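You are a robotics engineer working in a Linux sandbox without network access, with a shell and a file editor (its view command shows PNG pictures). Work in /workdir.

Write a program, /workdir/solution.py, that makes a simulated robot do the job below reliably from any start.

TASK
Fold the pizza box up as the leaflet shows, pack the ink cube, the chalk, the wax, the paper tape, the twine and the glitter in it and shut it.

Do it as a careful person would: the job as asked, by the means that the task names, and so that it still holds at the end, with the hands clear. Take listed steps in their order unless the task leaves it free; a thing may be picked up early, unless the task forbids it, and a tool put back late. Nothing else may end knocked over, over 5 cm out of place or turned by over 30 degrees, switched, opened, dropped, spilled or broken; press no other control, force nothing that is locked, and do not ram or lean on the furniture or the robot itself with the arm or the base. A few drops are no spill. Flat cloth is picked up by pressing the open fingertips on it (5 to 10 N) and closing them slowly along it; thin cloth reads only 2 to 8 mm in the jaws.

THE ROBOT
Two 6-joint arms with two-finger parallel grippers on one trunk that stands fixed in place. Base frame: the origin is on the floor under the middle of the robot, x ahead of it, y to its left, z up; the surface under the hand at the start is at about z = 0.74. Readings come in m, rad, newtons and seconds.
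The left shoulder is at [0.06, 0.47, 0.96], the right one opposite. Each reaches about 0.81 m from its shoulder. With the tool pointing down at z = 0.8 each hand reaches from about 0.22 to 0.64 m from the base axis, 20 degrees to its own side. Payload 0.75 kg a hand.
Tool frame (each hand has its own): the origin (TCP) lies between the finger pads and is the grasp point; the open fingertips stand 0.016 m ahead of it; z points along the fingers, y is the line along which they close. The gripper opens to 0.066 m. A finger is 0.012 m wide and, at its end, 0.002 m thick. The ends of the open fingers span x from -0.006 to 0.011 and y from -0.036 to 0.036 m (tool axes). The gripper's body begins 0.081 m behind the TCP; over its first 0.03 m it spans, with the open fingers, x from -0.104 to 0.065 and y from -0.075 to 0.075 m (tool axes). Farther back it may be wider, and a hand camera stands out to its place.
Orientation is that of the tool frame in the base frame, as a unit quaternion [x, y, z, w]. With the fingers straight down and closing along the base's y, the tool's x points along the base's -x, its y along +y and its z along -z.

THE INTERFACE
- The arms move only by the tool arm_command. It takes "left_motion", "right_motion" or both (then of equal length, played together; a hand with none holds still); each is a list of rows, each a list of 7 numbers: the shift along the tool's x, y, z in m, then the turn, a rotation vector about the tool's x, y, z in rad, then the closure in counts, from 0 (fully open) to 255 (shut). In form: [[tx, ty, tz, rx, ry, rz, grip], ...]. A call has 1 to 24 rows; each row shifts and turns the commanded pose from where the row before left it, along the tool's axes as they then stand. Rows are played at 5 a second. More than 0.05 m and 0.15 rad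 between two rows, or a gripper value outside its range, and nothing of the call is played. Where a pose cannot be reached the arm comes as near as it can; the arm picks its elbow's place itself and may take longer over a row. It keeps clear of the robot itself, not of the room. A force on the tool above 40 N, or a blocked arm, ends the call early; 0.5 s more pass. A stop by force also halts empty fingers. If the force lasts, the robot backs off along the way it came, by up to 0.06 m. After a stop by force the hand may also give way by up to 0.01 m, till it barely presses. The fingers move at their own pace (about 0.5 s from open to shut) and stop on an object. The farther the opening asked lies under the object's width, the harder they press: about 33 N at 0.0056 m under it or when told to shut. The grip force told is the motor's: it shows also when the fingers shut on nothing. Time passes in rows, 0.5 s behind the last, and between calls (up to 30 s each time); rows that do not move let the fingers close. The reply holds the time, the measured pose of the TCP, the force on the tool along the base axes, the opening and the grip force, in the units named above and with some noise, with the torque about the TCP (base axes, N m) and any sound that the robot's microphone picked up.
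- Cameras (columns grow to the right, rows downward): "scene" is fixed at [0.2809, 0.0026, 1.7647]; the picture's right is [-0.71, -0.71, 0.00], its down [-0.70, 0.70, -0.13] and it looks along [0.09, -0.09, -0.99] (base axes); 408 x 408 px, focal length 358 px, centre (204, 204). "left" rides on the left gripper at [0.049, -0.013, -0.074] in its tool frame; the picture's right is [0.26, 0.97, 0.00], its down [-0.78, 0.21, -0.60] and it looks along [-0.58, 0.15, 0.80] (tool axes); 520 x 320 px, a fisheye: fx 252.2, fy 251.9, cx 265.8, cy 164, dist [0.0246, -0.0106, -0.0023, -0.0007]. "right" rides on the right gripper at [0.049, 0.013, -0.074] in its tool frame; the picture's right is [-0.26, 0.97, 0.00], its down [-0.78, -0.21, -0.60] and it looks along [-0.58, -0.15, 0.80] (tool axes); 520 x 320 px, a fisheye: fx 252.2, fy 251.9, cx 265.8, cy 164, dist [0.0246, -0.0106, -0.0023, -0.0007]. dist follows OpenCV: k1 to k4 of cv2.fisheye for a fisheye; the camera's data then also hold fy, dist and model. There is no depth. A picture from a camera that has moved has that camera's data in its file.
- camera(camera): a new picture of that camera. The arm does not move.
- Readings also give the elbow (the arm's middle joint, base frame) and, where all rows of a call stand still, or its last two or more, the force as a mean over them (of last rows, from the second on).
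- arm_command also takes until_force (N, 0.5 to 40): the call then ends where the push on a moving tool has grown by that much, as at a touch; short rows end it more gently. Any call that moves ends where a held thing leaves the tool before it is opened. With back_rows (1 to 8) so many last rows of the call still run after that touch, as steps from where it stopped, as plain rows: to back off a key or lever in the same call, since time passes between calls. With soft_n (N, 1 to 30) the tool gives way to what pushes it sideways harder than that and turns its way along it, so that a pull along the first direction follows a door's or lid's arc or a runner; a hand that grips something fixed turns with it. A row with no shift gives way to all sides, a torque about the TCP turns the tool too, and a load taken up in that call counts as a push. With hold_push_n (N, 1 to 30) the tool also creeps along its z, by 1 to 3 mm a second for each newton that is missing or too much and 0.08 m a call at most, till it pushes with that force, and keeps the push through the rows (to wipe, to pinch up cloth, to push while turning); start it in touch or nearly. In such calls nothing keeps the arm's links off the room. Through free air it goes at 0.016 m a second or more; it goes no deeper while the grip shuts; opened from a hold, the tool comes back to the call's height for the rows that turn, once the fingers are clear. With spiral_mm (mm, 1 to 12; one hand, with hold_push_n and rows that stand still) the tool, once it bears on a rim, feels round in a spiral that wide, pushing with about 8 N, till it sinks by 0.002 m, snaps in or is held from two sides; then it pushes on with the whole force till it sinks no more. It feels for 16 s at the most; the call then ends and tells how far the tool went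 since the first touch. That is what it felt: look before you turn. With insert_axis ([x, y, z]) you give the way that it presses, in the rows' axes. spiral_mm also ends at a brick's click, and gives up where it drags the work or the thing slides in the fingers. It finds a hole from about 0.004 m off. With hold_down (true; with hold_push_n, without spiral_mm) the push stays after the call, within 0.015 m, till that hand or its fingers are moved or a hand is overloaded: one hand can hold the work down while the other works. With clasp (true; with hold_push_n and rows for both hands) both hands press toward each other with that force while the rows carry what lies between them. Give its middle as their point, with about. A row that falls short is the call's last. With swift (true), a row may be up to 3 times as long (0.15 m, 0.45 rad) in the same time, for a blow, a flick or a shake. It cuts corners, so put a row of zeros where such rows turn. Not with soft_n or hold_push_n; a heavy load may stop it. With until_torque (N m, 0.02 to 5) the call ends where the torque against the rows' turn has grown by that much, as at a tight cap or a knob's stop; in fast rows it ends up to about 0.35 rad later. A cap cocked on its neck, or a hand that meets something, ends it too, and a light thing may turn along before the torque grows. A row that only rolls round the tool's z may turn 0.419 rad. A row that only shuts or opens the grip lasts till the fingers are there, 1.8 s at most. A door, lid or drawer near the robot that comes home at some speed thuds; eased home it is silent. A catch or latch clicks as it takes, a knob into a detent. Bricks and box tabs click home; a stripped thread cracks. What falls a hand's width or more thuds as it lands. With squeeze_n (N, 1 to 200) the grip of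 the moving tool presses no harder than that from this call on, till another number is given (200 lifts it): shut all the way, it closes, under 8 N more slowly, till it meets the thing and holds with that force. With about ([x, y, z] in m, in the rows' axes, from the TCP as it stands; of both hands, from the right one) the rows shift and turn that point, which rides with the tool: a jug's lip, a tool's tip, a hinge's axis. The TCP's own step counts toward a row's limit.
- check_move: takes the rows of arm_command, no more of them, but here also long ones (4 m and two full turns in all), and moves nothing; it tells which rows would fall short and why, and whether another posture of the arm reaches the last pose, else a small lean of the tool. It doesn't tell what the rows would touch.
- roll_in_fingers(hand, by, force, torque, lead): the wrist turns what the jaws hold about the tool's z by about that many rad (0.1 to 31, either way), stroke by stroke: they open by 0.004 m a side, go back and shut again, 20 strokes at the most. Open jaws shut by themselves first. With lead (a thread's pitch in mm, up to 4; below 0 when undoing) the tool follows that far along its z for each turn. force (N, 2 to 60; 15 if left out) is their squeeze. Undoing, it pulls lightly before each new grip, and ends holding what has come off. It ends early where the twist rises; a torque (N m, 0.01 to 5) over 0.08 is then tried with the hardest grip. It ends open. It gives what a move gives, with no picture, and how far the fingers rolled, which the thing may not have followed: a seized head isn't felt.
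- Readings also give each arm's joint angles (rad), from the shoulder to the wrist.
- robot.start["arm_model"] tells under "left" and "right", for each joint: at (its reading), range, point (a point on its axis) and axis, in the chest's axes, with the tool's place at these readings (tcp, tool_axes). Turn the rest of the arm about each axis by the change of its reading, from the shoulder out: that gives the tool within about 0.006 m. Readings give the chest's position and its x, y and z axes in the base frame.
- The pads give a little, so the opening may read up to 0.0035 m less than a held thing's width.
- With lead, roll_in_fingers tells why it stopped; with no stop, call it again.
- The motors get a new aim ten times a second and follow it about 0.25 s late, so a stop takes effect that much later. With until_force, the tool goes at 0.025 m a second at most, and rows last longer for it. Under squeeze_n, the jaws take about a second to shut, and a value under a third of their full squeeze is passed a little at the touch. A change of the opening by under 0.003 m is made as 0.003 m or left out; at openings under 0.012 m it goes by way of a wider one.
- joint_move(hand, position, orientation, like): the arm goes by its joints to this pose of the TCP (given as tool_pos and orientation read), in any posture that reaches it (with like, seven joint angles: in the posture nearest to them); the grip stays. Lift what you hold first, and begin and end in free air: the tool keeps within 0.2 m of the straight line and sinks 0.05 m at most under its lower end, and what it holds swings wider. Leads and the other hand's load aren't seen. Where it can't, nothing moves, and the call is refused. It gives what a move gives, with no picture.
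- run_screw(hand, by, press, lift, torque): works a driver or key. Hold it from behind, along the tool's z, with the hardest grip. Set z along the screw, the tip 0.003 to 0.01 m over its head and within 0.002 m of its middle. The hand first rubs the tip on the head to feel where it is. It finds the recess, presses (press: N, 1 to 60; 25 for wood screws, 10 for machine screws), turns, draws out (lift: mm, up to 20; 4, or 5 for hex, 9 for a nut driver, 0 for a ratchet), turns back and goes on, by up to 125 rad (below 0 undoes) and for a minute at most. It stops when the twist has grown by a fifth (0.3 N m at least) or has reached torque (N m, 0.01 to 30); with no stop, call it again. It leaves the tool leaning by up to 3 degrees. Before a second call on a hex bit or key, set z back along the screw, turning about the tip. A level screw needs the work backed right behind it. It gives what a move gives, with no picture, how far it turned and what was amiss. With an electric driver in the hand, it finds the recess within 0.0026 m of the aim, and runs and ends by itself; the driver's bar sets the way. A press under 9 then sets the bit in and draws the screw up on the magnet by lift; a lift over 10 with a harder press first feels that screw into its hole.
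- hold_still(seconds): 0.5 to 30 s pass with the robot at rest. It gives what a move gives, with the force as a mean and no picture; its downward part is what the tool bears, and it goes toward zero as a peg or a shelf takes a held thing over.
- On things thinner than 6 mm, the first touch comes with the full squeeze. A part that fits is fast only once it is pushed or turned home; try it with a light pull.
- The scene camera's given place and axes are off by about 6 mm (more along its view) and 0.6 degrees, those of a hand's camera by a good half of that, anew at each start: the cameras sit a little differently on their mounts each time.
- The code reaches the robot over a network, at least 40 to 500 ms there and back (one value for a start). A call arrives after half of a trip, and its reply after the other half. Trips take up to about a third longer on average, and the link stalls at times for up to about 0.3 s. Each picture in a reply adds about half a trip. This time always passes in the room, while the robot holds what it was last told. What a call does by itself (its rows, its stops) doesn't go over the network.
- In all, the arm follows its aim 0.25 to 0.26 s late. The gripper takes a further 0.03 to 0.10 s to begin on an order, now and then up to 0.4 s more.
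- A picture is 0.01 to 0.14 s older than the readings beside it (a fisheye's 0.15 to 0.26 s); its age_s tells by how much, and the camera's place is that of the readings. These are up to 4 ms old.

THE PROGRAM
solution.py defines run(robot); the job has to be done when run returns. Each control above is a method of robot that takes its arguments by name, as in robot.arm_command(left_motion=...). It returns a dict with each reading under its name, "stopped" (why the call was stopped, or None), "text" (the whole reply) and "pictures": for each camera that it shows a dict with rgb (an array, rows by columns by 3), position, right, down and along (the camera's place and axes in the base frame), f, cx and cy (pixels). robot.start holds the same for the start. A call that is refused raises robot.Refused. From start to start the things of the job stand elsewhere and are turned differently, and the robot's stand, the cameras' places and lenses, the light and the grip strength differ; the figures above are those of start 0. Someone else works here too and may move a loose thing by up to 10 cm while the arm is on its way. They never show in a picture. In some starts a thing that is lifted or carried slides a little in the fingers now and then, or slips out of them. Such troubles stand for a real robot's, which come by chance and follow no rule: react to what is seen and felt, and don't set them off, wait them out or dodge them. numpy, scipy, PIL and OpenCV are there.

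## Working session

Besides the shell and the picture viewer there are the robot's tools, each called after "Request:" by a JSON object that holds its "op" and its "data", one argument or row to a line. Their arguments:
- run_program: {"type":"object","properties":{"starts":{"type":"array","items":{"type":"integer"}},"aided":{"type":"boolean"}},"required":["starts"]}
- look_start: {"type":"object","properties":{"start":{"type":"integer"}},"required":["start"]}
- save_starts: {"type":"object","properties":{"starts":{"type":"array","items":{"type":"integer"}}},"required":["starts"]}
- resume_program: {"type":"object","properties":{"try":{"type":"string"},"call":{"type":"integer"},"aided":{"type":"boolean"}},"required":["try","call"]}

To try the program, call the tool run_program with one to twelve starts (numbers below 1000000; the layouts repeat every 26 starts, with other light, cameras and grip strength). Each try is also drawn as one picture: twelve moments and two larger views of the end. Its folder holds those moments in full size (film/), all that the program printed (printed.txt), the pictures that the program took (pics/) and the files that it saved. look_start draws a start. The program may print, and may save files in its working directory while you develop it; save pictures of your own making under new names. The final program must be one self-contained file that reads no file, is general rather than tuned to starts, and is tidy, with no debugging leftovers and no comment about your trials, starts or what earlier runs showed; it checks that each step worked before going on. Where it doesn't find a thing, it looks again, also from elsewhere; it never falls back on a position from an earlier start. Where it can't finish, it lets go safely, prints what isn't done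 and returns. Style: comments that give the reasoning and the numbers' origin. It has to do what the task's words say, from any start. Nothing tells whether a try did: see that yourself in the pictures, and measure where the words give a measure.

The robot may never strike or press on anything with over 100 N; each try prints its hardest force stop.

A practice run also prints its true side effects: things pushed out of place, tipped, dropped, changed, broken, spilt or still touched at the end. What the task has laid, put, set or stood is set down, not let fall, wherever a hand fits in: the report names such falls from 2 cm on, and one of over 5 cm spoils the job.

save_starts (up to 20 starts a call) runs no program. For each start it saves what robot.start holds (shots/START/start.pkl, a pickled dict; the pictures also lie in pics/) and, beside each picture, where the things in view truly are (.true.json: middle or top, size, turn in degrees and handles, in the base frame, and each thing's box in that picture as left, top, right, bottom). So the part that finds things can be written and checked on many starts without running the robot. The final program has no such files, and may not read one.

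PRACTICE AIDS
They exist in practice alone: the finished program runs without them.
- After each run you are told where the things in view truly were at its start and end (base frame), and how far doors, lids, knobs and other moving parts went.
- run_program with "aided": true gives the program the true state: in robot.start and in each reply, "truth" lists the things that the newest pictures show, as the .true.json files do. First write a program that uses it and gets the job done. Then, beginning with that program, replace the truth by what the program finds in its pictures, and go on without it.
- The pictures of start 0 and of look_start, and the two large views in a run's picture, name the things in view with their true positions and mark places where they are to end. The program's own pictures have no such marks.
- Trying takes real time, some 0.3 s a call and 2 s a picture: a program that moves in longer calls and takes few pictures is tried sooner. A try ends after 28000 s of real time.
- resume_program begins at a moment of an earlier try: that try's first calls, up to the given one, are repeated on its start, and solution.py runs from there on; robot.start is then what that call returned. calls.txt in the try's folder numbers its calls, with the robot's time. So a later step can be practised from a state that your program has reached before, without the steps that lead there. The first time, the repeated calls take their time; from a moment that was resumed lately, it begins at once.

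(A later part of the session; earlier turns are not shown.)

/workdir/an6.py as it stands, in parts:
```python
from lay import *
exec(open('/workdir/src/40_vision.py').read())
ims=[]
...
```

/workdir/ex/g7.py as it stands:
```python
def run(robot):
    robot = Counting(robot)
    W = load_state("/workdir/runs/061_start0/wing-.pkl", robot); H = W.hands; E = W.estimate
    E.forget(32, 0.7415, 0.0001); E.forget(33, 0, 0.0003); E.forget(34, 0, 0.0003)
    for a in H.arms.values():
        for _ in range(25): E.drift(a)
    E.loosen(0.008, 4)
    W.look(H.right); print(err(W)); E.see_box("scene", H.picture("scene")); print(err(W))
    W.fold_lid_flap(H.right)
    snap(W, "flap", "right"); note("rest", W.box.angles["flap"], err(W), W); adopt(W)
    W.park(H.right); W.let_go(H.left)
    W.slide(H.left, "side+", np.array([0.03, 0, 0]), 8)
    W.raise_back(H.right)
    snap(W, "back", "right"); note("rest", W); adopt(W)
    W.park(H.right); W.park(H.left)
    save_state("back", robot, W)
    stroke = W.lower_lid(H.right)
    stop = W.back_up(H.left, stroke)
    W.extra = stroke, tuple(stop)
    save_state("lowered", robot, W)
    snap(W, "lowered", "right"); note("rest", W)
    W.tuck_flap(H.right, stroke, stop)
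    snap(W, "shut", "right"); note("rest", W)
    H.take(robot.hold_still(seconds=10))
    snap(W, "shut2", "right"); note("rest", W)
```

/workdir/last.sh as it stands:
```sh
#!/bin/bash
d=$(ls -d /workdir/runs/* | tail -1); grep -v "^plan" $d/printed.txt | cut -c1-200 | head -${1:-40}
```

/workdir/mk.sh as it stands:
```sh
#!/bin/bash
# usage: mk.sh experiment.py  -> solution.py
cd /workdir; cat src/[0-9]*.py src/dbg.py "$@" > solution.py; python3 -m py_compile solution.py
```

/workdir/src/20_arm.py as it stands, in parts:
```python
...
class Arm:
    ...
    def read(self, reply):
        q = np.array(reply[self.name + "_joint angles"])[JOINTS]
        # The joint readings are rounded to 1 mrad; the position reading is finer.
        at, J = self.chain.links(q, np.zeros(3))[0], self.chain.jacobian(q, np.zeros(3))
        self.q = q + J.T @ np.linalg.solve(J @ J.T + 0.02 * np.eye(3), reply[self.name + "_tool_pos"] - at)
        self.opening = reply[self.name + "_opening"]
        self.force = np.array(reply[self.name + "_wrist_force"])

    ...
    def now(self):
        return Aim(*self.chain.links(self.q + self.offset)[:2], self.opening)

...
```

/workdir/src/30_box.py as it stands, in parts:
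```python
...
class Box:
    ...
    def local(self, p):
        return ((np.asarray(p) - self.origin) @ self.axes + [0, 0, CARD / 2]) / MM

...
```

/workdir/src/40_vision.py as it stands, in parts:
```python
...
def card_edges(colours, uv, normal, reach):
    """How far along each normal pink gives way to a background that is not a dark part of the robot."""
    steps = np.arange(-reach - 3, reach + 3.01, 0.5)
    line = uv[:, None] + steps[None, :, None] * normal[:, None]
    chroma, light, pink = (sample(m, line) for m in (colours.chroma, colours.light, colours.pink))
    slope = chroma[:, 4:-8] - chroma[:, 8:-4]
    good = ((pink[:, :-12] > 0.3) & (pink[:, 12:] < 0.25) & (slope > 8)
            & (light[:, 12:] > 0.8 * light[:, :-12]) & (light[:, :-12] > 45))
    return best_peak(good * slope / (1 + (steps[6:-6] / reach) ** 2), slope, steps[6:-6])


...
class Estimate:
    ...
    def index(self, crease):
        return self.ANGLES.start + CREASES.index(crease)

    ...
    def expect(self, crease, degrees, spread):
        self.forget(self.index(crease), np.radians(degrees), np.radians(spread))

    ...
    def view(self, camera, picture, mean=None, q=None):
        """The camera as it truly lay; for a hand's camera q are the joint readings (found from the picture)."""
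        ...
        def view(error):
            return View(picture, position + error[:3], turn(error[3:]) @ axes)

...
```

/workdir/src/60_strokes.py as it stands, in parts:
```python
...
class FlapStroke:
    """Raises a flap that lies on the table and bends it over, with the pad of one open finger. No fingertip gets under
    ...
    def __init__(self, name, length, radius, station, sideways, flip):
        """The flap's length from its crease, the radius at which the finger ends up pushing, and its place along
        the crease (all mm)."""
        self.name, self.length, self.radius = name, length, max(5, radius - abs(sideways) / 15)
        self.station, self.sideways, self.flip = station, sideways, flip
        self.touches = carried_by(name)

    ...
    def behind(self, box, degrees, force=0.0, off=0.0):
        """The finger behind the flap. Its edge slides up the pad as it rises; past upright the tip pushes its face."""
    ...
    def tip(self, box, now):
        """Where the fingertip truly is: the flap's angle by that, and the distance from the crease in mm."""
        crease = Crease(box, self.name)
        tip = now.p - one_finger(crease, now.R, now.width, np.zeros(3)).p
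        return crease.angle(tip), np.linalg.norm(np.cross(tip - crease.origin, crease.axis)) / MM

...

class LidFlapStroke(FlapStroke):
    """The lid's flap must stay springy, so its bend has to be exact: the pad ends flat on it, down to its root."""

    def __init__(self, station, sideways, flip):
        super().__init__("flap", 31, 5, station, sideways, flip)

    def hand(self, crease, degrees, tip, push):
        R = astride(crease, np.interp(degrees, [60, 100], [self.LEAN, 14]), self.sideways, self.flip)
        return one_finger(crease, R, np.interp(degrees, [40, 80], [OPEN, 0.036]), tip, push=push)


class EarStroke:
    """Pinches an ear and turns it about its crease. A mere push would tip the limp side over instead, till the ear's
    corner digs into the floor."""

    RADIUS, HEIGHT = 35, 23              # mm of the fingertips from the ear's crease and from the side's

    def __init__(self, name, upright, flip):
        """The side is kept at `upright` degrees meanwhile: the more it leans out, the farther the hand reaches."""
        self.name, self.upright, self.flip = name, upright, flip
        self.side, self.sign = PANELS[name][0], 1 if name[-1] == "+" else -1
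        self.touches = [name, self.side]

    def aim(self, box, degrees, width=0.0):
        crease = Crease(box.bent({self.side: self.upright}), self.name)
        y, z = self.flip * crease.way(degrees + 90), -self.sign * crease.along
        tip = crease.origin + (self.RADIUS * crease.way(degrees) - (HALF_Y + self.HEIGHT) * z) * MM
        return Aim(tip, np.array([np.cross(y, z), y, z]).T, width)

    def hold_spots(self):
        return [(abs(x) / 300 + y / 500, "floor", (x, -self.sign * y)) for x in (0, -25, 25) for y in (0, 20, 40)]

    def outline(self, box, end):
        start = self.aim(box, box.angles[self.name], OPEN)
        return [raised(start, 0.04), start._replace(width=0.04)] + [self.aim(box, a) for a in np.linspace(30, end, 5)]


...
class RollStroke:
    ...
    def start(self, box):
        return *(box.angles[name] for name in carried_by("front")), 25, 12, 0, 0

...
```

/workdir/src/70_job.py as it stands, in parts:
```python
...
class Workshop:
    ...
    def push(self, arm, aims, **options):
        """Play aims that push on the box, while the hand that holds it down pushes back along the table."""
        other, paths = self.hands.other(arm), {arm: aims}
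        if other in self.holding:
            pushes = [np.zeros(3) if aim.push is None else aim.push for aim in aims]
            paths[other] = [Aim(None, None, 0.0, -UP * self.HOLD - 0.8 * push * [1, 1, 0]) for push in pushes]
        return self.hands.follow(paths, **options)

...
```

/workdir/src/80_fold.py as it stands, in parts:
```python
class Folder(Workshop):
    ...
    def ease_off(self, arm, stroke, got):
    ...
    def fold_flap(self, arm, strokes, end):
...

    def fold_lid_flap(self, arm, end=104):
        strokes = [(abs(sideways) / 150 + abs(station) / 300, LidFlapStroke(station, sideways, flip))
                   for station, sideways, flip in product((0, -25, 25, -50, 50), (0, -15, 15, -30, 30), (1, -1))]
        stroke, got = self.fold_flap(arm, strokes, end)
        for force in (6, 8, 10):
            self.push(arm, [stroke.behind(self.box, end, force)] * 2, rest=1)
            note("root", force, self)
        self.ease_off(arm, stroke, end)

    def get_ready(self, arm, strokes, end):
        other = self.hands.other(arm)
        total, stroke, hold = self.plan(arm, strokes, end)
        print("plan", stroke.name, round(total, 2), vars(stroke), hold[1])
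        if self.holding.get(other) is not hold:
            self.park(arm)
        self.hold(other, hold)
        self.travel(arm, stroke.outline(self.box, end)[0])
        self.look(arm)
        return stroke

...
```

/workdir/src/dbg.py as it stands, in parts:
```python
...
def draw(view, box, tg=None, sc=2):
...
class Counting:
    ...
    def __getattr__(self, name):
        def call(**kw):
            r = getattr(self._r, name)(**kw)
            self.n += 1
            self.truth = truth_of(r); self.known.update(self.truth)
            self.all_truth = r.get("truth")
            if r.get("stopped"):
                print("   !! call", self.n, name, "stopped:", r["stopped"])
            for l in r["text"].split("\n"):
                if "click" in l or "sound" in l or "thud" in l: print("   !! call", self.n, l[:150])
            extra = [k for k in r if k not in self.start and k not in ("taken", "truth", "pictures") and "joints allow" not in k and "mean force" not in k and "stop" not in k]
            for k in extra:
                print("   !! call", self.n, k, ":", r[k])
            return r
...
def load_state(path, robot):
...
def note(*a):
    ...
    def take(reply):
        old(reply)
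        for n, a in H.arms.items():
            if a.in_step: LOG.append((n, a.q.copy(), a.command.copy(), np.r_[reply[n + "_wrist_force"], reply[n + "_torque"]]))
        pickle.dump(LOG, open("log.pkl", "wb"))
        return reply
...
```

Request:
{"op": "resume_program", "data": {
  "try": "061_start0",
  "call": 267,
  "aided": true
}}

```text
start 0: the program ran to its end; ended at 908 s after 113 calls; force stops 0; side effects: kit box front is still touched; kit box flap is still touched; picture: runs/068_start0/film.png
truly, at the start (base frame, m): pizza box middle [0.36, -0.014, 0.741], turned -94.0 degrees; ink cube middle [0.562, 0.249, 0.757], turned 103.0 degrees; pizza box inside top [0.361, -0.014, 0.743], turned -94.0 degrees; chalk middle [0.491, 0.226, 0.757], turned 108.0 degrees; wax middle [0.42, 0.203, 0.757], turned 113.0 degrees; paper tape middle [0.436, -0.245, 0.757], turned 116.0 degrees; twine middle [0.372, -0.283, 0.757], turned 121.0 degrees; glitter middle [0.307, -0.321, 0.757], turned 126.0 degrees; pizza box right side middle [0.353, -0.12, 0.741], turned to 0.0 degrees (shut 90.0, open 0.0); pizza box right back ear middle [0.441, -0.125, 0.741], turned to 0.0 degrees (shut 90.0, open 0.0); second narrow board middle [0.372, -0.283, 0.744], turned 121.0 degrees; pizza box right front ear middle [0.263, -0.114, 0.741], turned to 0.0 degrees (shut 90.0, open 0.0); pizza box right lid wing middle [0.528, -0.121, 0.741], turned to 0.0 degrees (shut 90.0, open 0.0); pizza box back wall middle [0.448, -0.02, 0.741], turned to -0.0 degrees (shut 90.0, open 0.0); pizza box left side middle [0.366, 0.092, 0.741], turned to 0.0 degrees (shut 90.0, open 0.0); pizza box left front ear middle [0.277, 0.097, 0.741], turned to 0.0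 degrees (shut 90.0, open 0.0)
truly, at the end (base frame, m): pizza box middle [0.25, -0.028, 0.741], turned -87.0 degrees; ink cube middle [0.562, 0.249, 0.757], turned 103.0 degrees; pizza box inside top [0.252, -0.028, 0.743], turned -87.0 degrees; chalk middle [0.491, 0.226, 0.757], turned 108.0 degrees; paper tape middle [0.436, -0.245, 0.757], turned 116.0 degrees; twine middle [0.372, -0.283, 0.757], turned 121.0 degrees; glitter middle [0.307, -0.321, 0.757], turned 126.0 degrees; pizza box lid flap middle [0.232, -0.029, 0.881], turned to -2.4 degrees (shut 90.0, open 0.0); pizza box lid middle [0.286, -0.026, 0.824], turned to 62.8 degrees (shut 90.0, open 0.0); pizza box right lid wing middle [0.279, -0.108, 0.816], turned to 91.4 degrees (shut 90.0, open 0.0); pizza box back wall middle [0.325, -0.024, 0.76], turned to 71.5 degrees (shut 90.0, open 0.0); pizza box wall top middle [0.184, -0.032, 0.78], turned to 91.1 degrees (shut 90.0, open 0.0); pizza box left side middle [0.245, 0.058, 0.761], turned to 91.8 degrees (shut 90.0, open 0.0); pizza box right back ear middle [0.32, -0.089, 0.761], turned to 87.8 degrees (shut 90.0, open 0.0); pizza box inner wall middle [0.188, -0.032, 0.761], turned to 87.9 degrees (shut 90.0, open 0.0); pizza box front wall middle [0.181, -0.032, 0.761], turned to 89.2 degrees (shut 90.0, open 0.0)
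truly, parts that move: pizza box right side turns from 90 (shut) to 0 (open) degrees: 0 at the start, 0 to 89.3 on the way, 89 at the end; pizza box right back ear turns from 90 (shut) to 0 (open) degrees: 0 at the start, 0 to 90.1 on the way, 87.8 at the end; pizza box right front ear turns from 90 (shut) to 0 (open) degrees: 0 at the start, 0 to 0 on the way, 0 at the end; pizza box right lid wing turns from 90 (shut) to 0 (open) degrees: 0 at the start, 0 to 93.5 on the way, 91.4 at the end; pizza box back wall turns from 90 (shut) to 0 (open) degrees: -0 at the start, -0.3 to 90.7 on the way, 71.5 at the end; pizza box left side turns from 90 (shut) to 0 (open) degrees: 0 at the start, 0 to 92 on the way, 91.8 at the end; pizza box left front ear turns from 90 (shut) to 0 (open) degrees: 0 at the start, 0 to 89.5 on the way, 89.5 at the end; pizza box lid turns from 90 (shut) to 0 (open) degrees: 0.1 at the start, -0.1 to 93.8 on the way, 62.8 at the end
] [-11.4   3.5  -1.2] [ 2.7  2.4 -1. ] | T: front=89 top=91 inner=88 back=90 lid=77 flap=42 be+=90 be-=90 [314. -16.  -7.   0.]
[362] tuck [70.   0.   4.   0.5] [-3.8  0.9 -2.3] [ 1.5  2.5 -0.3] | T: front=89 top=91 inner=88 back=91 lid=78 flap=40 be+=90 be-=90 [316. -20.  -3.   0.]
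[363] tuck [70.   0.   8.   0.5] [27.2 -9.7 -1.8] [-31.5  -6.7  -4.8] | T: top=91 back=90 lid=70 flap=39 side+=92 be+=90 be-=90 wing-=92 [290. -37.   4.   0.]
[364] tuck [75.  0.  8.  1.] [26.5 -9.9 -0. ] [-32.9  -6.8  -4.7] | T: top=91 back=90 lid=78 flap=39 side+=92 be+=90 be-=90 wing-=92 [289. -37.   4.   0.]
[365] tuck [81.   0.   8.   1.5] [27.2 -9.8  2.8] [-32.4  -5.8  -5.2] | T: top=91 inner=88 back=90 lid=86 side+=92 be+=90 be-=90 wing-=92 [289. -37.   4.   0.]
[366] tuck [81.  0.  3.  2.] [18.  -6.1  1.8] [-16.6  -0.9  -3.5] | T: top=91 inner=88 back=91 lid=86 side+=92 be+=90 be-=90 wing-=92 [281. -34.   5.   0.]
[367] tuck [81.  8.  0.  2.] [ 8.3 -3.5  1.7] [-6.   1.5 -2.3] | T: top=91 inner=88 back=91 lid=86 flap=28 side+=92 be+=90 be-=90 [267. -31.   5.   0.]
[368] let flap go [ 4.1 -2.6 -3.1] | T: top=91 inner=88 back=85 lid=78 flap=36 side+=92 be+=89 be-=89 [257. -31.   4.   0.]
[369] press 85 3 [ 6.1 -1.9  2.2] [ 0.6 -3.3 12.3] | T: front=89 top=91 inner=88 back=85 lid=81 flap=28 side+=92 be+=89 [257. -30.   4.   1.]
[370] press 90 4 [ 5.4 -1.8  0.5] [ 3.7 -0.1 14.4] | T: front=89 top=91 inner=88 back=87 lid=94 flap=-36 side+=92 be+=89 [260. -30.   3.   0.]
[371] press 90 7 [ 5.5 -1.8  0. ] [ 5.3  2.1 17.7] | T: front=89 top=91 inner=88 back=87 lid=94 flap=-35 side+=92 be+=89 [260. -30.   3.   0.]
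[372] press 90 10 [ 5.4 -2.  -0.3] [ 6.1  5.4 22.5] | T: front=89 top=91 inner=88 back=87 lid=94 flap=-35 side+=92 be+=89 [260. -30.   3.   0.]
[373] backstop off | T: front=89 top=91 inner=88 back=87 lid=94 flap=-35 side+=92 be+=89 [260. -30.   3.   0.]
[374] up 3.0 | T: front=89 top=91 inner=88 back=86 lid=90 flap=-12 side+=92 be+=89 [262. -32.   2.   0.]
[375] up 10.0 | T: front=89 top=91 inner=88 back=85 lid=81 flap=-4 side+=92 be+=89 [259. -29.   2.   0.]
[376] up 20.0 | T: front=89 top=91 inner=88 back=83 lid=73 flap=-4 side+=92 be+=89 [256. -29.   2.   0.]
[377] up 80.0 | T: top=91 back=73 lid=63 flap=-3 side+=92 be+=89 be-=88 wing-=91 [250. -28.   3.   0.]
[378] rest | T: top=91 back=73 lid=63 flap=-3 side+=92 be+=89 be-=88 wing-=91 [250. -28.   3.   0.]
[380] rest | T: top=91 inner=88 back=72 lid=63 flap=-2 side+=92 be+=89 be-=88 wing-=91 [250. -28.   3.   0.]
```

```bash
cd /workdir; ./last.sh 40
```

```text
[-1.7  1.1 -0.5 -0.4]
[-3.9 -1.6 -0.5 -0.2]
[280] edge 1.6 24.2 [35.   7.8  1.3] [-14.5   5.8  26.5] | T: be+=86 wing+=96 side-=89 be-=86 wing-=94 [297. -17. -10.   0.]
[294] set 8.5 [-4.3 -1.3 -0.5 -0.5] | T: flap=8 be+=86 wing+=96 side-=89 be-=86 wing-=94 [295. -13. -12.   0.]
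[296] flap flap asked 85.0 got 27.7 26.3 | T: flap=32 be+=86 wing+=96 side-=89 be-=86 wing-=94 [294. -12. -13.   0.]
[297] flap flap asked 105.0 got 24.4 21.3 | T: flap=39 be+=86 wing+=96 side-=89 be-=86 wing-=94 [294. -12. -13.   0.]
[298] flap flap asked 125.0 got 54.1 4.3 | T: flap=65 be+=86 wing+=96 side-=89 be-=86 wing-=94 [294. -12. -13.   0.]
[299] flap flap asked 145.0 got 66.5 1.1 | T: flap=68 be+=86 wing+=96 side-=89 be-=86 wing-=94 [294. -12. -13.   0.]
[301] root 6 | T: flap=71 be+=86 wing+=96 side-=89 be-=86 wing-=94 [294. -11. -14.   0.]
[302] root 8 | T: flap=71 be+=86 wing+=96 side-=89 be-=86 wing-=94 [294. -11. -14.   0.]
[303] root 10 | T: flap=71 be+=86 wing+=96 side-=89 be-=86 wing-=94 [294. -11. -14.   0.]
[308] rest 59.6 [-5.8  1.2 -0.5 -0.3] | T: flap=39 be+=86 wing+=96 side-=89 be-=86 wing-=94 [294. -11. -14.   0.]
[328] back 21.4 [-1.5 -1.  -2.3] [13.6 13.2 -9.6] | T: front=89 top=91 inner=88 back=20 lid=4 side+=89 be+=86 be-=85 wing-=91 [323. -13.  -7.   0.]
[329] back 45.9 [ 0.5 -2.  -2.4] [10.5 12.  -7.4] | T: front=89 top=91 inner=88 back=44 lid=4 side+=89 be+=86 be-=85 wing-=91 [323. -13.  -7.   0.]
[330] back 70.5 [ 1.2 -3.  -1.2] [ 8.7 11.1 -8.2] | T: front=89 top=91 inner=88 back=69 lid=4 side+=89 be+=88 be-=88 wing-=91 [323. -13.  -7.   0.]
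[331] back 95.0 [ 6.1 -4.   0.8] [3.3 0.3 4.6] | T: front=89 top=91 inner=88 lid=4 side+=89 be+=90 side-=89 be-=90 wing-=92 [323. -13.  -7.   0.]
[335] rest | T: front=89 top=91 inner=88 back=43 side+=89 be+=86 be-=86 wing-=92 [322. -13.  -7.   0.]
checkpoint back call 338
0.4108414285176937 {'station': 0, 'sideways': 30, 'flip': -1} 0.08536306846714346 [-33.3  68.   40. ]
[343] before 42.9 -0.4 | T: front=89 top=91 inner=88 flap=39 side+=92 be+=88 wing+=96 [323. -14.  -7.   0.]
[346] lid [90  0] [-5.8  1.6 -0.6] [10.7 11.4 -3.7] | T: front=89 top=91 inner=88 lid=6 flap=39 side+=92 wing+=96 wing-=92 [323. -14.  -8.   0.]
[347] lid [90 25] [-3.  -0.1 -2.2] [2.9 2.2 3.9] | T: front=89 top=91 inner=88 lid=27 flap=39 side+=92 be+=90 wing+=96 [322. -14.  -8.   0.]
[348] lid [90 45] [-3.  -1.2 -1. ] [1.3 0.8 3.9] | T: front=89 top=91 inner=88 lid=46 flap=39 side+=92 be+=90 wing+=96 [322. -14.  -8.   0.]
[350] lowered [-2.8 -2.3 -1.7] | T: front=89 top=91 inner=88 lid=69 flap=39 side+=92 wing+=96 wing-=92 [318. -14.  -8.   0.]
0.6153846153846154 [-2.9 -2.6  0.5 -0.2] 69.11964347968336 39.97373325018646
[352] jig | T: front=89 top=91 inner=88 lid=71 flap=39 side+=92 side-=89 wing-=92 [316. -15.  -8.   0.]
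backstop 0.2843116469449303 [79.8 -0.  26. ]
[357] stop [ 2.4  2.6 -2.1] | T: front=89 top=91 inner=88 back=91 lid=70 flap=39 be+=90 be-=90 [313. -15.  -7.   0.]
checkpoint lowered call 357
[358] rest | T: front=89 top=91 inner=88 back=91 lid=70 flap=39 be+=90 be-=90 [313. -15.  -7.   0.]
[359] tuck [70. 16.  0.  1.] [-7.8  2.1 -1.5] [ 2.   2.4 -1.8] | T: front=89 top=91 inner=88 back=91 lid=72 flap=40 be+=90 be-=90 [313. -15.  -7.   0.]
[360] tuck [70.  8.  0.  1.] [-11.    3.1  -1.7] [ 2.3  2.2 -1.4] | T: front=89 top=91 inner=88 back=90 lid=74 flap=42 be+=90 be-=90 [314. -16.  -7.   0.]
[361] tuck [70.   0.   0.   0.5] [-11.4   3.5  -1.2] [ 2.7  2.4 -1. ] | T: front=89 top=91 inner=88 back=90 lid=77 flap=42 be+=90 be-=90 [314. -16.  -7.   0.]
[362] tuck [70.   0.   4.   0.5] [-3.8  0.9 -2.3] [ 1.5  2.5 -0.3] | T: front=89 top=91 inner=88 back=91 lid=78 flap=40 be+=90 be-=90 [316. -20.  -3.   0.]
[363] tuck [70.   0.   8.   0.5] [27.2 -9.7 -1.8] [-31.5  -6.7  -4.8] | T: top=91 back=90 lid=70 flap=39 side+=92 be+=90 be-=90 wing-=92 [290. -37.   4.   0.]
[364] tuck [75.  0.  8.  1.] [26.5 -9.9 -0. ] [-32.9  -6.8  -4.7] | T: top=91 back=90 lid=78 flap=39 side+=92 be+=90 be-=90 wing-=92 [289. -37.   4.   0.]
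[365] tuck [81.   0.   8.   1.5] [27.2 -9.8  2.8] [-32.4  -5.8  -5.2] | T: top=91 inner=88 back=90 lid=86 side+=92 be+=90 be-=90 wing-=92 [289. -37.   4.   0.]
[366] tuck [81.  0.  3.  2.] [18.  -6.1  1.8] [-16.6  -0.9  -3.5] | T: top=91 inner=88 back=91 lid=86 side+=92 be+=90 be-=90 wing-=92 [281. -34.   5.   0.]
[367] tuck [81.  8.  0.  2.] [ 8.3 -3.5  1.7] [-6.   1.5 -2.3] | T: top=91 inner=88 back=91 lid=86 flap=28 side+=92 be+=90 be-=90 [267. -31.   5.   0.]
[368] let flap go [ 4.1 -2.6 -3.1] | T: top=91 inner=88 back=85 lid=78 flap=36 side+=92 be+=89 be-=89 [257. -31.   4.   0.]
```

```bash
cd /workdir && ls runs/068_start0/film runs/068_start0/pics; grep plan runs/068_start0/printed.txt; sed -n 275,310p runs/068_start0/calls.txt | cut -c1-150
```

```text
runs/068_start0/film:
00_659s.png
01_660s.png
02_660s.png
03_696s.png
04_735s.png
05_735s.png
06_777s.png
07_777s.png
08_820s.png
09_865s.png
10_865s.png
11_908s.png

runs/068_start0/pics:
320_right.json
320_right.png
321_right.json
321_right.png
322_scene.json
322_scene.png
329_left.json
329_left.png
332_right.json
332_right.png
348_right.json
348_right.png
362_right.json
362_right.png
363_right.json
363_right.png
369_left.json
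369_left.png
375_left.json
375_left.png
378_left.json
378_left.png
382_right.json
382_right.png
391_right.json
391_right.png
400_right.json
400_right.png
408_right.json
408_right.png
415_right.json
415_right.png
436_right.json
436_right.png
438_right.json
438_right.png
plan flap 0.76 {'name': 'flap', 'length': 31, 'radius': 5, 'station': -25, 'sideways': 30, 'flip': 1, 'touches': ['flap']} (np.int64(122), np.int64(-25))
plan back 1.24 {'wing': 'wing-', 'lean': 0, 'flip': -1} (-20, 35)
275 681.7 s arm_command
276 681.8 s camera
277 684.4 s arm_command
278 689.3 s arm_command
279 689.5 s camera
280 693.7 s arm_command
281 694.8 s arm_command
282 695.9 s arm_command
283 697.0 s arm_command
284 698.1 s arm_command
285 699.2 s arm_command
286 700.3 s arm_command
287 701.4 s arm_command
288 702.5 s arm_command
289 703.6 s arm_command
290 704.7 s arm_command
291 710.6 s arm_command
292 712.4 s arm_command
293 713.8 s arm_command
294 713.9 s camera
295 719.8 s arm_command
296 722.3 s arm_command
297 724.1 s arm_command
298 725.8 s arm_command
299 727.0 s arm_command
300 728.3 s arm_command
301 729.6 s arm_command
302 731.0 s arm_command
303 732.3 s arm_command
304 735.0 s hold_still
305 737.9 s arm_command
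306 739.4 s arm_command
307 739.6 s camera
308 740.1 s camera
309 745.8 s arm_command
310 746.7 s arm_command
```

View /workdir/runs/068_start0/flap.png

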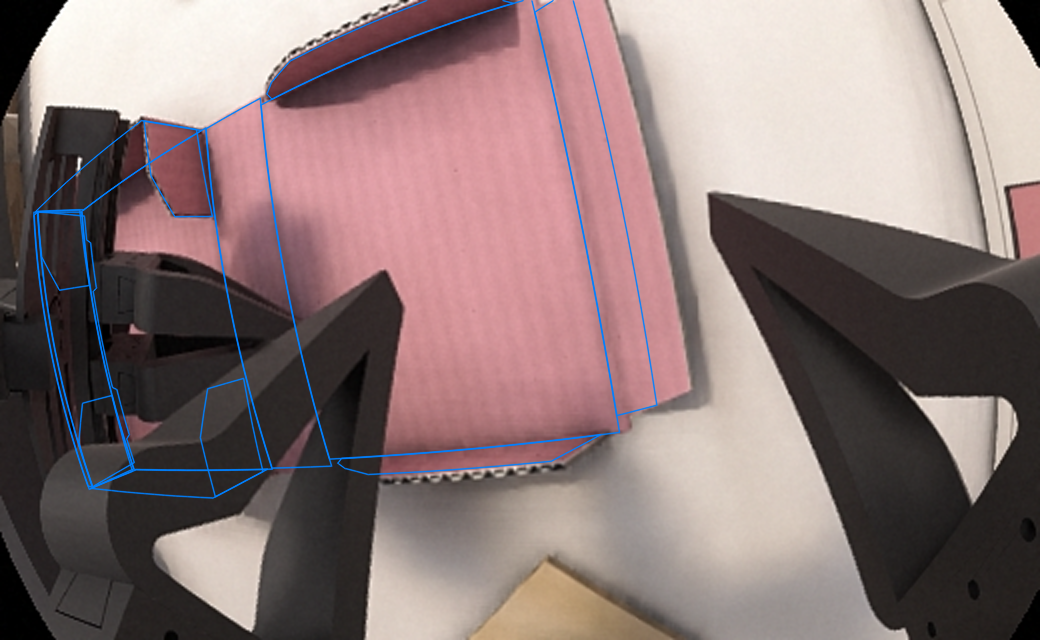

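```bash
cd /workdir && python3 -c "
import cv2
for f in ('04_735s','03_696s'):
    im=cv2.imread('runs/068_start0/film/%s.png'%f); print(im.shape)
"
```

```text
(400, 640, 3)
(400, 640, 3)
```

View /workdir/runs/068_start0/film/04_735s.png

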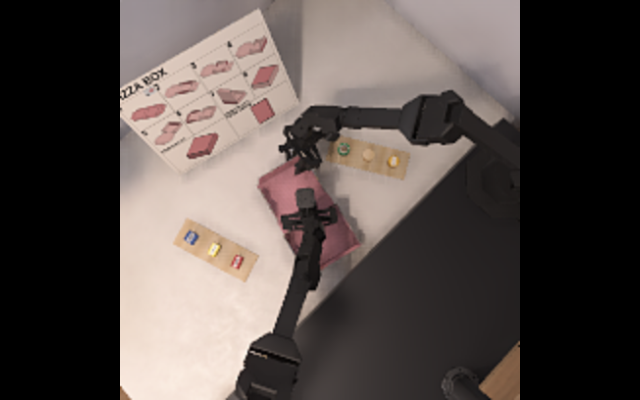

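```bash
cd /workdir && cat > ex/p1.py <<'E'
def run(robot):
    robot = Counting(robot)
    W = load_state("/workdir/runs/068_start0/back.pkl", robot); H = W.hands; E = W.estimate
    H.take(robot.start)
    for t in robot.start["truth"]:
        if "pizza" in t["name"]: print(t["name"], t.get("centre"), t.get("now"))
    r = robot.camera(camera="right"); H.take(r)
    print(robot.start["right_wrist_force"], robot.start["right_opening"])
    E.mean[E.POSE] = [0.294, -0.011, 0.7415, 0, 0, np.radians(-14)]
    for k, v in dict(back=0, lid=0, flap=71).items(): E.expect(k, v, 1)
    E.expect("wing+", 96, 1); E.expect("wing-", 94, 1)
    box = W.box; now = H.right.now
    print("tip", box.local(now.p), now.R.T @ box.axes, now.width)
    print("outer", box.local(now.p + now.R[:, 1] * now.width / 2), box.local(now.p - now.R[:, 1] * now.width / 2))
    cv2.imwrite("press.png", draw(E.view("right", r["pictures"]["right"]), box))
E
./mk.sh ex/p1.py
```

```text
(no output)
```

Request:
{"op": "resume_program", "data": {
  "try": "068_start0",
  "call": 303,
  "aided": true
}}

```text
start 0: the program crashed; ended at 733 s after 1 calls; force stops 0; side effects: kit box lid is still touched; kit box flap is still touched; picture: runs/069_start0/film.png
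truly, at the start (base frame, m): pizza box middle [0.36, -0.014, 0.741], turned -94.0 degrees; ink cube middle [0.562, 0.249, 0.757], turned 103.0 degrees; pizza box inside top [0.361, -0.014, 0.743], turned -94.0 degrees; chalk middle [0.491, 0.226, 0.757], turned 108.0 degrees; wax middle [0.42, 0.203, 0.757], turned 113.0 degrees; paper tape middle [0.436, -0.245, 0.757], turned 116.0 degrees; twine middle [0.372, -0.283, 0.757], turned 121.0 degrees; glitter middle [0.307, -0.321, 0.757], turned 126.0 degrees; pizza box right side middle [0.353, -0.12, 0.741], turned to 0.0 degrees (shut 90.0, open 0.0); pizza box right back ear middle [0.441, -0.125, 0.741], turned to 0.0 degrees (shut 90.0, open 0.0); second narrow board middle [0.372, -0.283, 0.744], turned 121.0 degrees; pizza box right front ear middle [0.263, -0.114, 0.741], turned to 0.0 degrees (shut 90.0, open 0.0); pizza box right lid wing middle [0.528, -0.121, 0.741], turned to 0.0 degrees (shut 90.0, open 0.0); pizza box back wall middle [0.448, -0.02, 0.741], turned to -0.0 degrees (shut 90.0, open 0.0); pizza box left side middle [0.366, 0.092, 0.741], turned to 0.0 degrees (shut 90.0, open 0.0); pizza box left front ear middle [0.277, 0.097, 0.741], turned to 0.0 degrees (shut 90.0, open 0.0)
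truly, at the end (base frame, m): pizza box middle [0.294, -0.011, 0.742], turned -104.0 degrees; ink cube middle [0.562, 0.249, 0.757], turned 103.0 degrees; chalk middle [0.491, 0.226, 0.757], turned 108.0 degrees; wax middle [0.42, 0.203, 0.757], turned 113.0 degrees; paper tape middle [0.436, -0.245, 0.757], turned 116.0 degrees; twine middle [0.372, -0.283, 0.757], turned 121.0 degrees; glitter middle [0.307, -0.321, 0.757], turned 126.0 degrees; pizza box back wall middle [0.38, -0.032, 0.741], turned to -0.2 degrees (shut 90.0, open 0.0); pizza box lid flap middle [0.528, -0.068, 0.756], turned to 71.2 degrees (shut 90.0, open 0.0); pizza box lid middle [0.462, -0.052, 0.741], turned to 0.3 degrees (shut 90.0, open 0.0); pizza box right lid wing middle [0.445, -0.131, 0.756], turned to 93.5 degrees (shut 90.0, open 0.0); pizza box right back ear middle [0.344, -0.09, 0.761], turned to 85.5 degrees (shut 90.0, open 0.0); pizza box left back ear middle [0.375, 0.036, 0.761], turned to 85.7 degrees (shut 90.0, open 0.0); pizza box left lid wing middle [0.483, 0.026, 0.756], turned to 96.2 degrees (shut 90.0, open 0.0); pizza box right side middle [0.274, -0.096, 0.761], turned to 89.1 degrees (shut 90.0, open 0.0); pizza box left side middle [0.315, 0.073, 0.761], turned to 89.2 degrees (shut 90.0, open 0.0)
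truly, parts that move: pizza box right side turns from 90 (shut) to 0 (open) degrees: 0 at the start, 0 to 89.3 on the way, 89.1 at the end; pizza box right back ear turns from 90 (shut) to 0 (open) degrees: 0 at the start, 0 to 85.5 on the way, 85.5 at the end; pizza box right front ear turns from 90 (shut) to 0 (open) degrees: 0 at the start, 0 to 0 on the way, 0 at the end; pizza box right lid wing turns from 90 (shut) to 0 (open) degrees: 0 at the start, 0 to 93.5 on the way, 93.5 at the end; pizza box back wall turns from 90 (shut) to 0 (open) degrees: -0 at the start, -0.3 to -0 on the way, -0.2 at the end; pizza box left side turns from 90 (shut) to 0 (open) degrees: 0 at the start, 0 to 89.3 on the way, 89.2 at the end; pizza box left front ear turns from 90 (shut) to 0 (open) degrees: 0 at the start, 0 to 0 on the way, 0 at the end; pizza box lid turns from 90 (shut) to 0 (open) degrees: 0.1 at the start, 0.1 to 0.3 on the way, 0.3 at the end
pizza box [0.294, -0.011, 0.742] None
pizza box inside None None
pizza box back wall [0.38, -0.032, 0.741] -0.2
pizza box lid flap [0.528, -0.068, 0.756] 71.2
pizza box lid [0.462, -0.052, 0.741] 0.3
pizza box right lid wing [0.445, -0.131, 0.756] 93.5
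pizza box right back ear [0.344, -0.09, 0.761] 85.5
pizza box left back ear [0.375, 0.036, 0.761] 85.7
pizza box left lid wing [0.483, 0.026, 0.756] 96.2
pizza box right side [0.274, -0.096, 0.761] 89.1
pizza box left side [0.315, 0.073, 0.761] 89.2
Traceback (most recent call last):
  File "solution.py", line 1702, in run
    r = robot.camera(camera="right"); H.take(r)
                                      ~~~~~~^^^
  File "solution.py", line 805, in take
    arm.read(reply)
    ~~~~~~~~^^^^^^^
  File "solution.py", line 178, in read
    q = np.array(reply[self.name + "_joint angles"])[JOINTS]
                 ~~~~~^^^^^^^^^^^^^^^^^^^^^^^^^^^^^
KeyError: 'left_joint angles'
```

View /workdir/runs/069_start0/press.png

```text
The path /workdir/runs/069_start0/press.png does not exist. Please provide a valid path.
```

```bash
cd /workdir && sed -i 's/; H.take(r)$//' ex/p1.py && sed -i 's/^    for t in robot.start\["truth"\]:$/    for t in []:/' ex/p1.py && ./mk.sh ex/p1.py
```

```text
(no output)
```

Request:
{"op": "resume_program", "data": {
  "try": "068_start0",
  "call": 303,
  "aided": true
}}

```text
start 0: the program ran to its end; ended at 733 s after 1 calls; force stops 0; side effects: kit box lid is still touched; kit box flap is still touched; picture: runs/070_start0/film.png
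truly, at the start (base frame, m): pizza box middle [0.36, -0.014, 0.741], turned -94.0 degrees; ink cube middle [0.562, 0.249, 0.757], turned 103.0 degrees; pizza box inside top [0.361, -0.014, 0.743], turned -94.0 degrees; chalk middle [0.491, 0.226, 0.757], turned 108.0 degrees; wax middle [0.42, 0.203, 0.757], turned 113.0 degrees; paper tape middle [0.436, -0.245, 0.757], turned 116.0 degrees; twine middle [0.372, -0.283, 0.757], turned 121.0 degrees; glitter middle [0.307, -0.321, 0.757], turned 126.0 degrees; pizza box right side middle [0.353, -0.12, 0.741], turned to 0.0 degrees (shut 90.0, open 0.0); pizza box right back ear middle [0.441, -0.125, 0.741], turned to 0.0 degrees (shut 90.0, open 0.0); second narrow board middle [0.372, -0.283, 0.744], turned 121.0 degrees; pizza box right front ear middle [0.263, -0.114, 0.741], turned to 0.0 degrees (shut 90.0, open 0.0); pizza box right lid wing middle [0.528, -0.121, 0.741], turned to 0.0 degrees (shut 90.0, open 0.0); pizza box back wall middle [0.448, -0.02, 0.741], turned to -0.0 degrees (shut 90.0, open 0.0); pizza box left side middle [0.366, 0.092, 0.741], turned to 0.0 degrees (shut 90.0, open 0.0); pizza box left front ear middle [0.277, 0.097, 0.741], turned to 0.0 degrees (shut 90.0, open 0.0)
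truly, at the end (base frame, m): pizza box middle [0.294, -0.011, 0.742], turned -104.0 degrees; ink cube middle [0.562, 0.249, 0.757], turned 103.0 degrees; chalk middle [0.491, 0.226, 0.757], turned 108.0 degrees; wax middle [0.42, 0.203, 0.757], turned 113.0 degrees; paper tape middle [0.436, -0.245, 0.757], turned 116.0 degrees; twine middle [0.372, -0.283, 0.757], turned 121.0 degrees; glitter middle [0.307, -0.321, 0.757], turned 126.0 degrees; pizza box back wall middle [0.38, -0.032, 0.741], turned to -0.2 degrees (shut 90.0, open 0.0); pizza box lid flap middle [0.528, -0.068, 0.756], turned to 71.2 degrees (shut 90.0, open 0.0); pizza box lid middle [0.462, -0.052, 0.741], turned to 0.3 degrees (shut 90.0, open 0.0); pizza box right lid wing middle [0.445, -0.131, 0.756], turned to 93.5 degrees (shut 90.0, open 0.0); pizza box right back ear middle [0.344, -0.09, 0.761], turned to 85.5 degrees (shut 90.0, open 0.0); pizza box left back ear middle [0.375, 0.036, 0.761], turned to 85.7 degrees (shut 90.0, open 0.0); pizza box left lid wing middle [0.483, 0.026, 0.756], turned to 96.2 degrees (shut 90.0, open 0.0); pizza box right side middle [0.274, -0.096, 0.761], turned to 89.1 degrees (shut 90.0, open 0.0); pizza box left side middle [0.315, 0.073, 0.761], turned to 89.2 degrees (shut 90.0, open 0.0)
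truly, parts that move: pizza box right side turns from 90 (shut) to 0 (open) degrees: 0 at the start, 0 to 89.1 on the way, 89.1 at the end; pizza box right back ear turns from 90 (shut) to 0 (open) degrees: 0 at the start, 0 to 85.5 on the way, 85.5 at the end; pizza box right front ear turns from 90 (shut) to 0 (open) degrees: 0 at the start, 0 to 0 on the way, 0 at the end; pizza box right lid wing turns from 90 (shut) to 0 (open) degrees: 0 at the start, 0 to 93.5 on the way, 93.5 at the end; pizza box back wall turns from 90 (shut) to 0 (open) degrees: -0 at the start, -0.2 to -0 on the way, -0.2 at the end; pizza box left side turns from 90 (shut) to 0 (open) degrees: 0 at the start, 0 to 89.2 on the way, 89.2 at the end; pizza box left front ear turns from 90 (shut) to 0 (open) degrees: 0 at the start, 0 to 0 on the way, 0 at the end; pizza box lid flap turns from 90 (shut) to 0 (open) degrees: 71.2 at the start, 71.2 to 71.2 on the way, 71.2 at the end
[2.1, -9.0, 7.9] 0.0382
tip [216.9 -31.   11.3] [[ 0.1  0.9  0.5]
 [ 1.   0.  -0.3]
 [-0.2  0.5 -0.8]] 0.0382
outer [235.3 -30.7   6.3] [198.5 -31.4  16.3]
```

View /workdir/runs/070_start0/press.png

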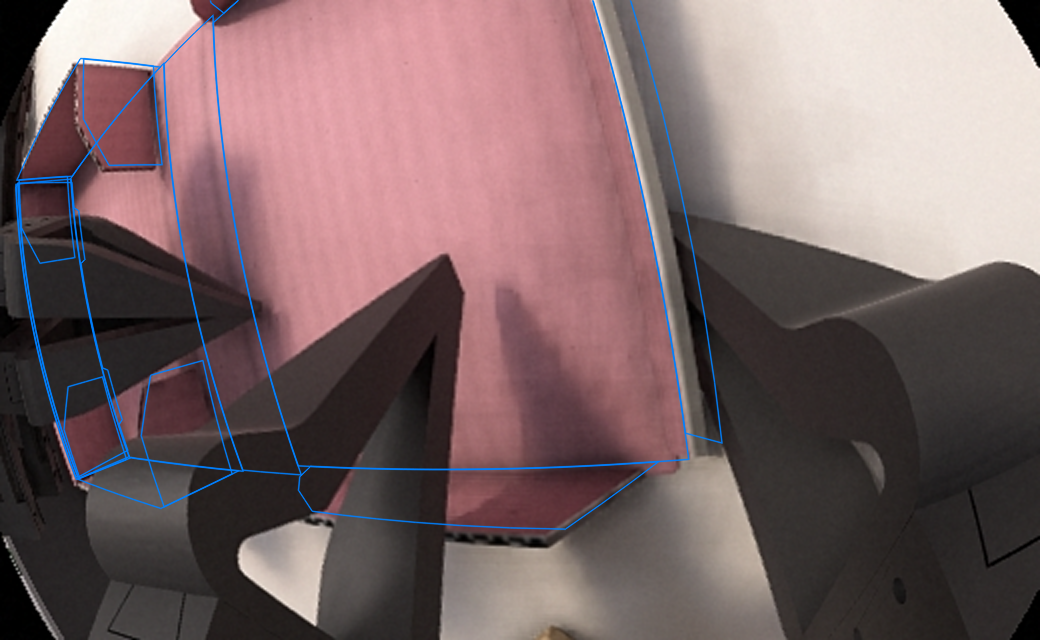

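```bash
cd /workdir && python3 - <<'E'
import cv2,numpy as np,glob
fs=['runs/066_start0/pics/'+f for f in sorted(__import__('os').listdir('runs/066_start0/pics')) if f.endswith('png')]
print(fs)
ims=[cv2.resize(cv2.imread(f)[::-1,::-1],None,fx=1.5,fy=1.5,interpolation=cv2.INTER_CUBIC) for f in fs[:4]]
cv2.imwrite('v/m.png',np.vstack([np.hstack(ims[:2]),np.hstack(ims[2:4])]))
E
```

```text
['runs/066_start0/pics/390_right.png', 'runs/066_start0/pics/392_right.png', 'runs/066_start0/pics/395_left.png', 'runs/066_start0/pics/397_left.png', 'runs/066_start0/pics/404_right.png', 'runs/066_start0/pics/414_right.png', 'runs/066_start0/pics/416_left.png']
```

View /workdir/v/m.png

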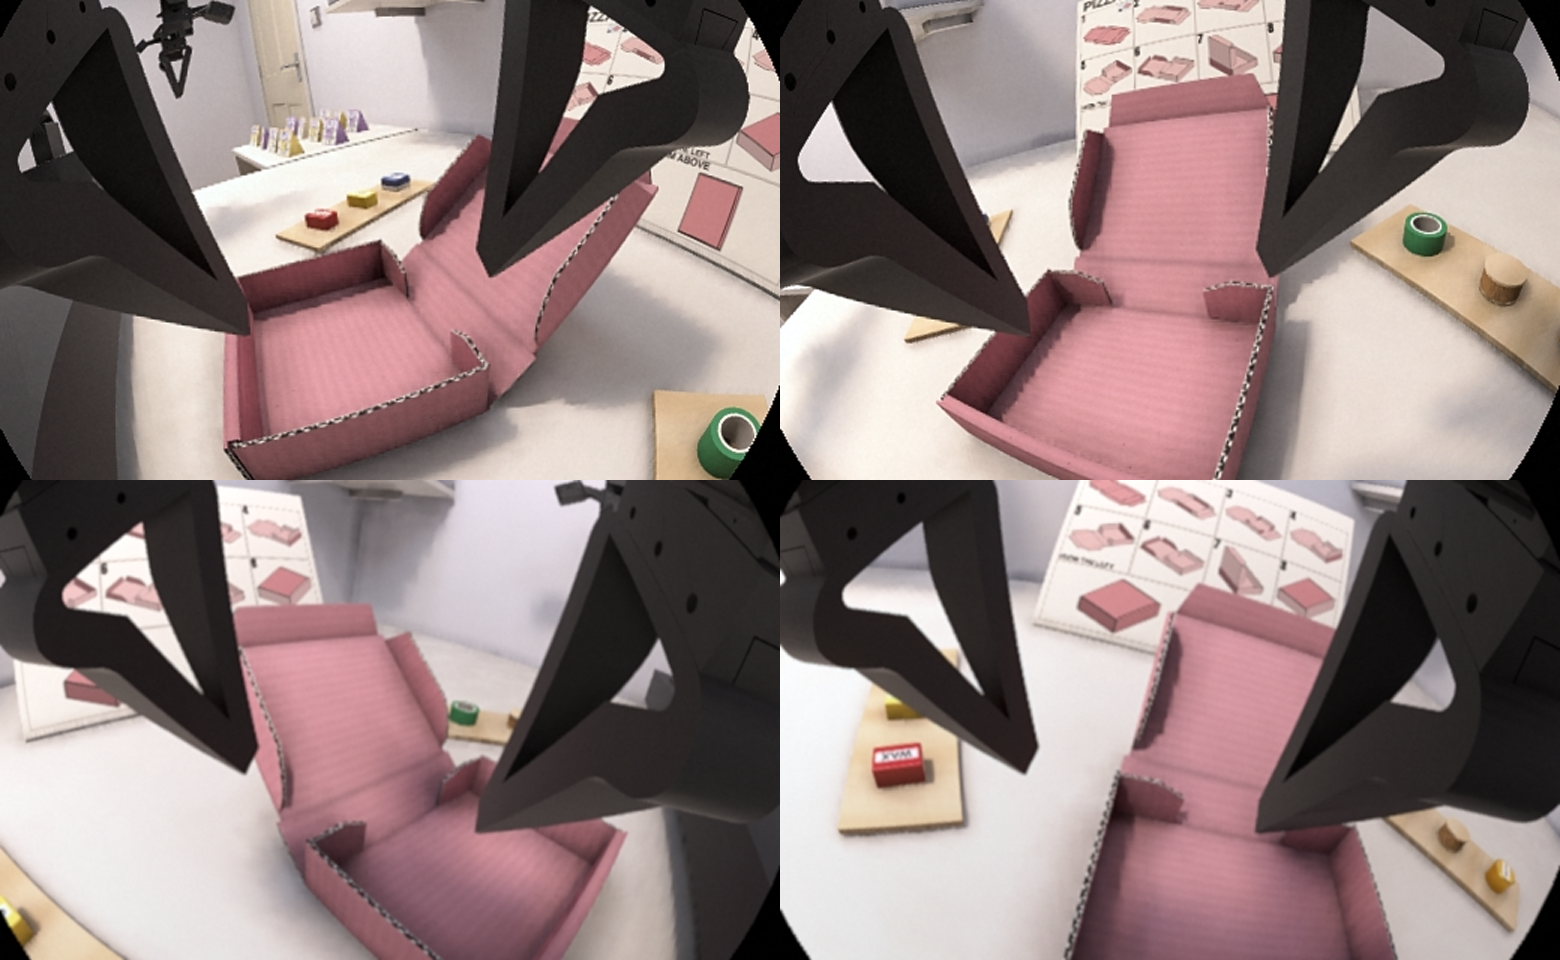

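```bash
cd /workdir && python3 - <<'E'
p='src/60_strokes.py'; s=open(p).read()
i=s.index('class LidFlapStroke'); j=s.index('class EarStroke')
s=s[:i]+s[j:]
s=s.replace("max(5, radius - abs(sideways) / 15)","radius - abs(sideways) / 15")
open(p,'w').write(s)
p='src/80_fold.py'; s=open(p).read()
i=s.index('    def fold_lid_flap'); j=s.index('    def get_ready')
s=s[:i]+'''    def fold_lid_flap(self, arm, end=100):
        strokes = [(abs(sideways) / 150 + abs(station) / 300, FlapStroke("flap", 31, 24, station, sideways, flip))
                   for station, sideways, flip in product((0, -25, 25, -50, 50), (0, -15, 15, -30, 30), (1, -1))]
        stroke, got = self.fold_flap(arm, strokes, end)
        asked = end
        while self.hands.robot.truth["flap"] < 99 and asked < 150:
            asked += 5
            self.push(arm, [stroke.behind(self.box, asked, 5)] * 2, rest=1)
            note("more", asked, stroke.tip(self.box, arm.now), self)
        self.ease_off(arm, stroke, 100)

'''+s[j:]
open(p,'w').write(s)
p='src/40_vision.py'; s=open(p).read()
s=s.replace("light[:, 12:] > 0.8 * light[:, :-12]","light[:, 12:] > 0.62 * light[:, :-12]")
open(p,'w').write(s)
p='src/dbg.py'; s=open(p).read()
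s=s.replace('''            if r.get("stopped"):''','''            if name == "camera":
                pickle.dump((kw["camera"], r["pictures"][kw["camera"]], dict(self.known), dict(self.truth), r.get("truth")), open(f"cam{self.n:04d}.pkl", "wb"))
            if r.get("stopped"):''')
open(p,'w').write(s)
E
./mk.sh ex/g7.py
```

```text
(no output)
```

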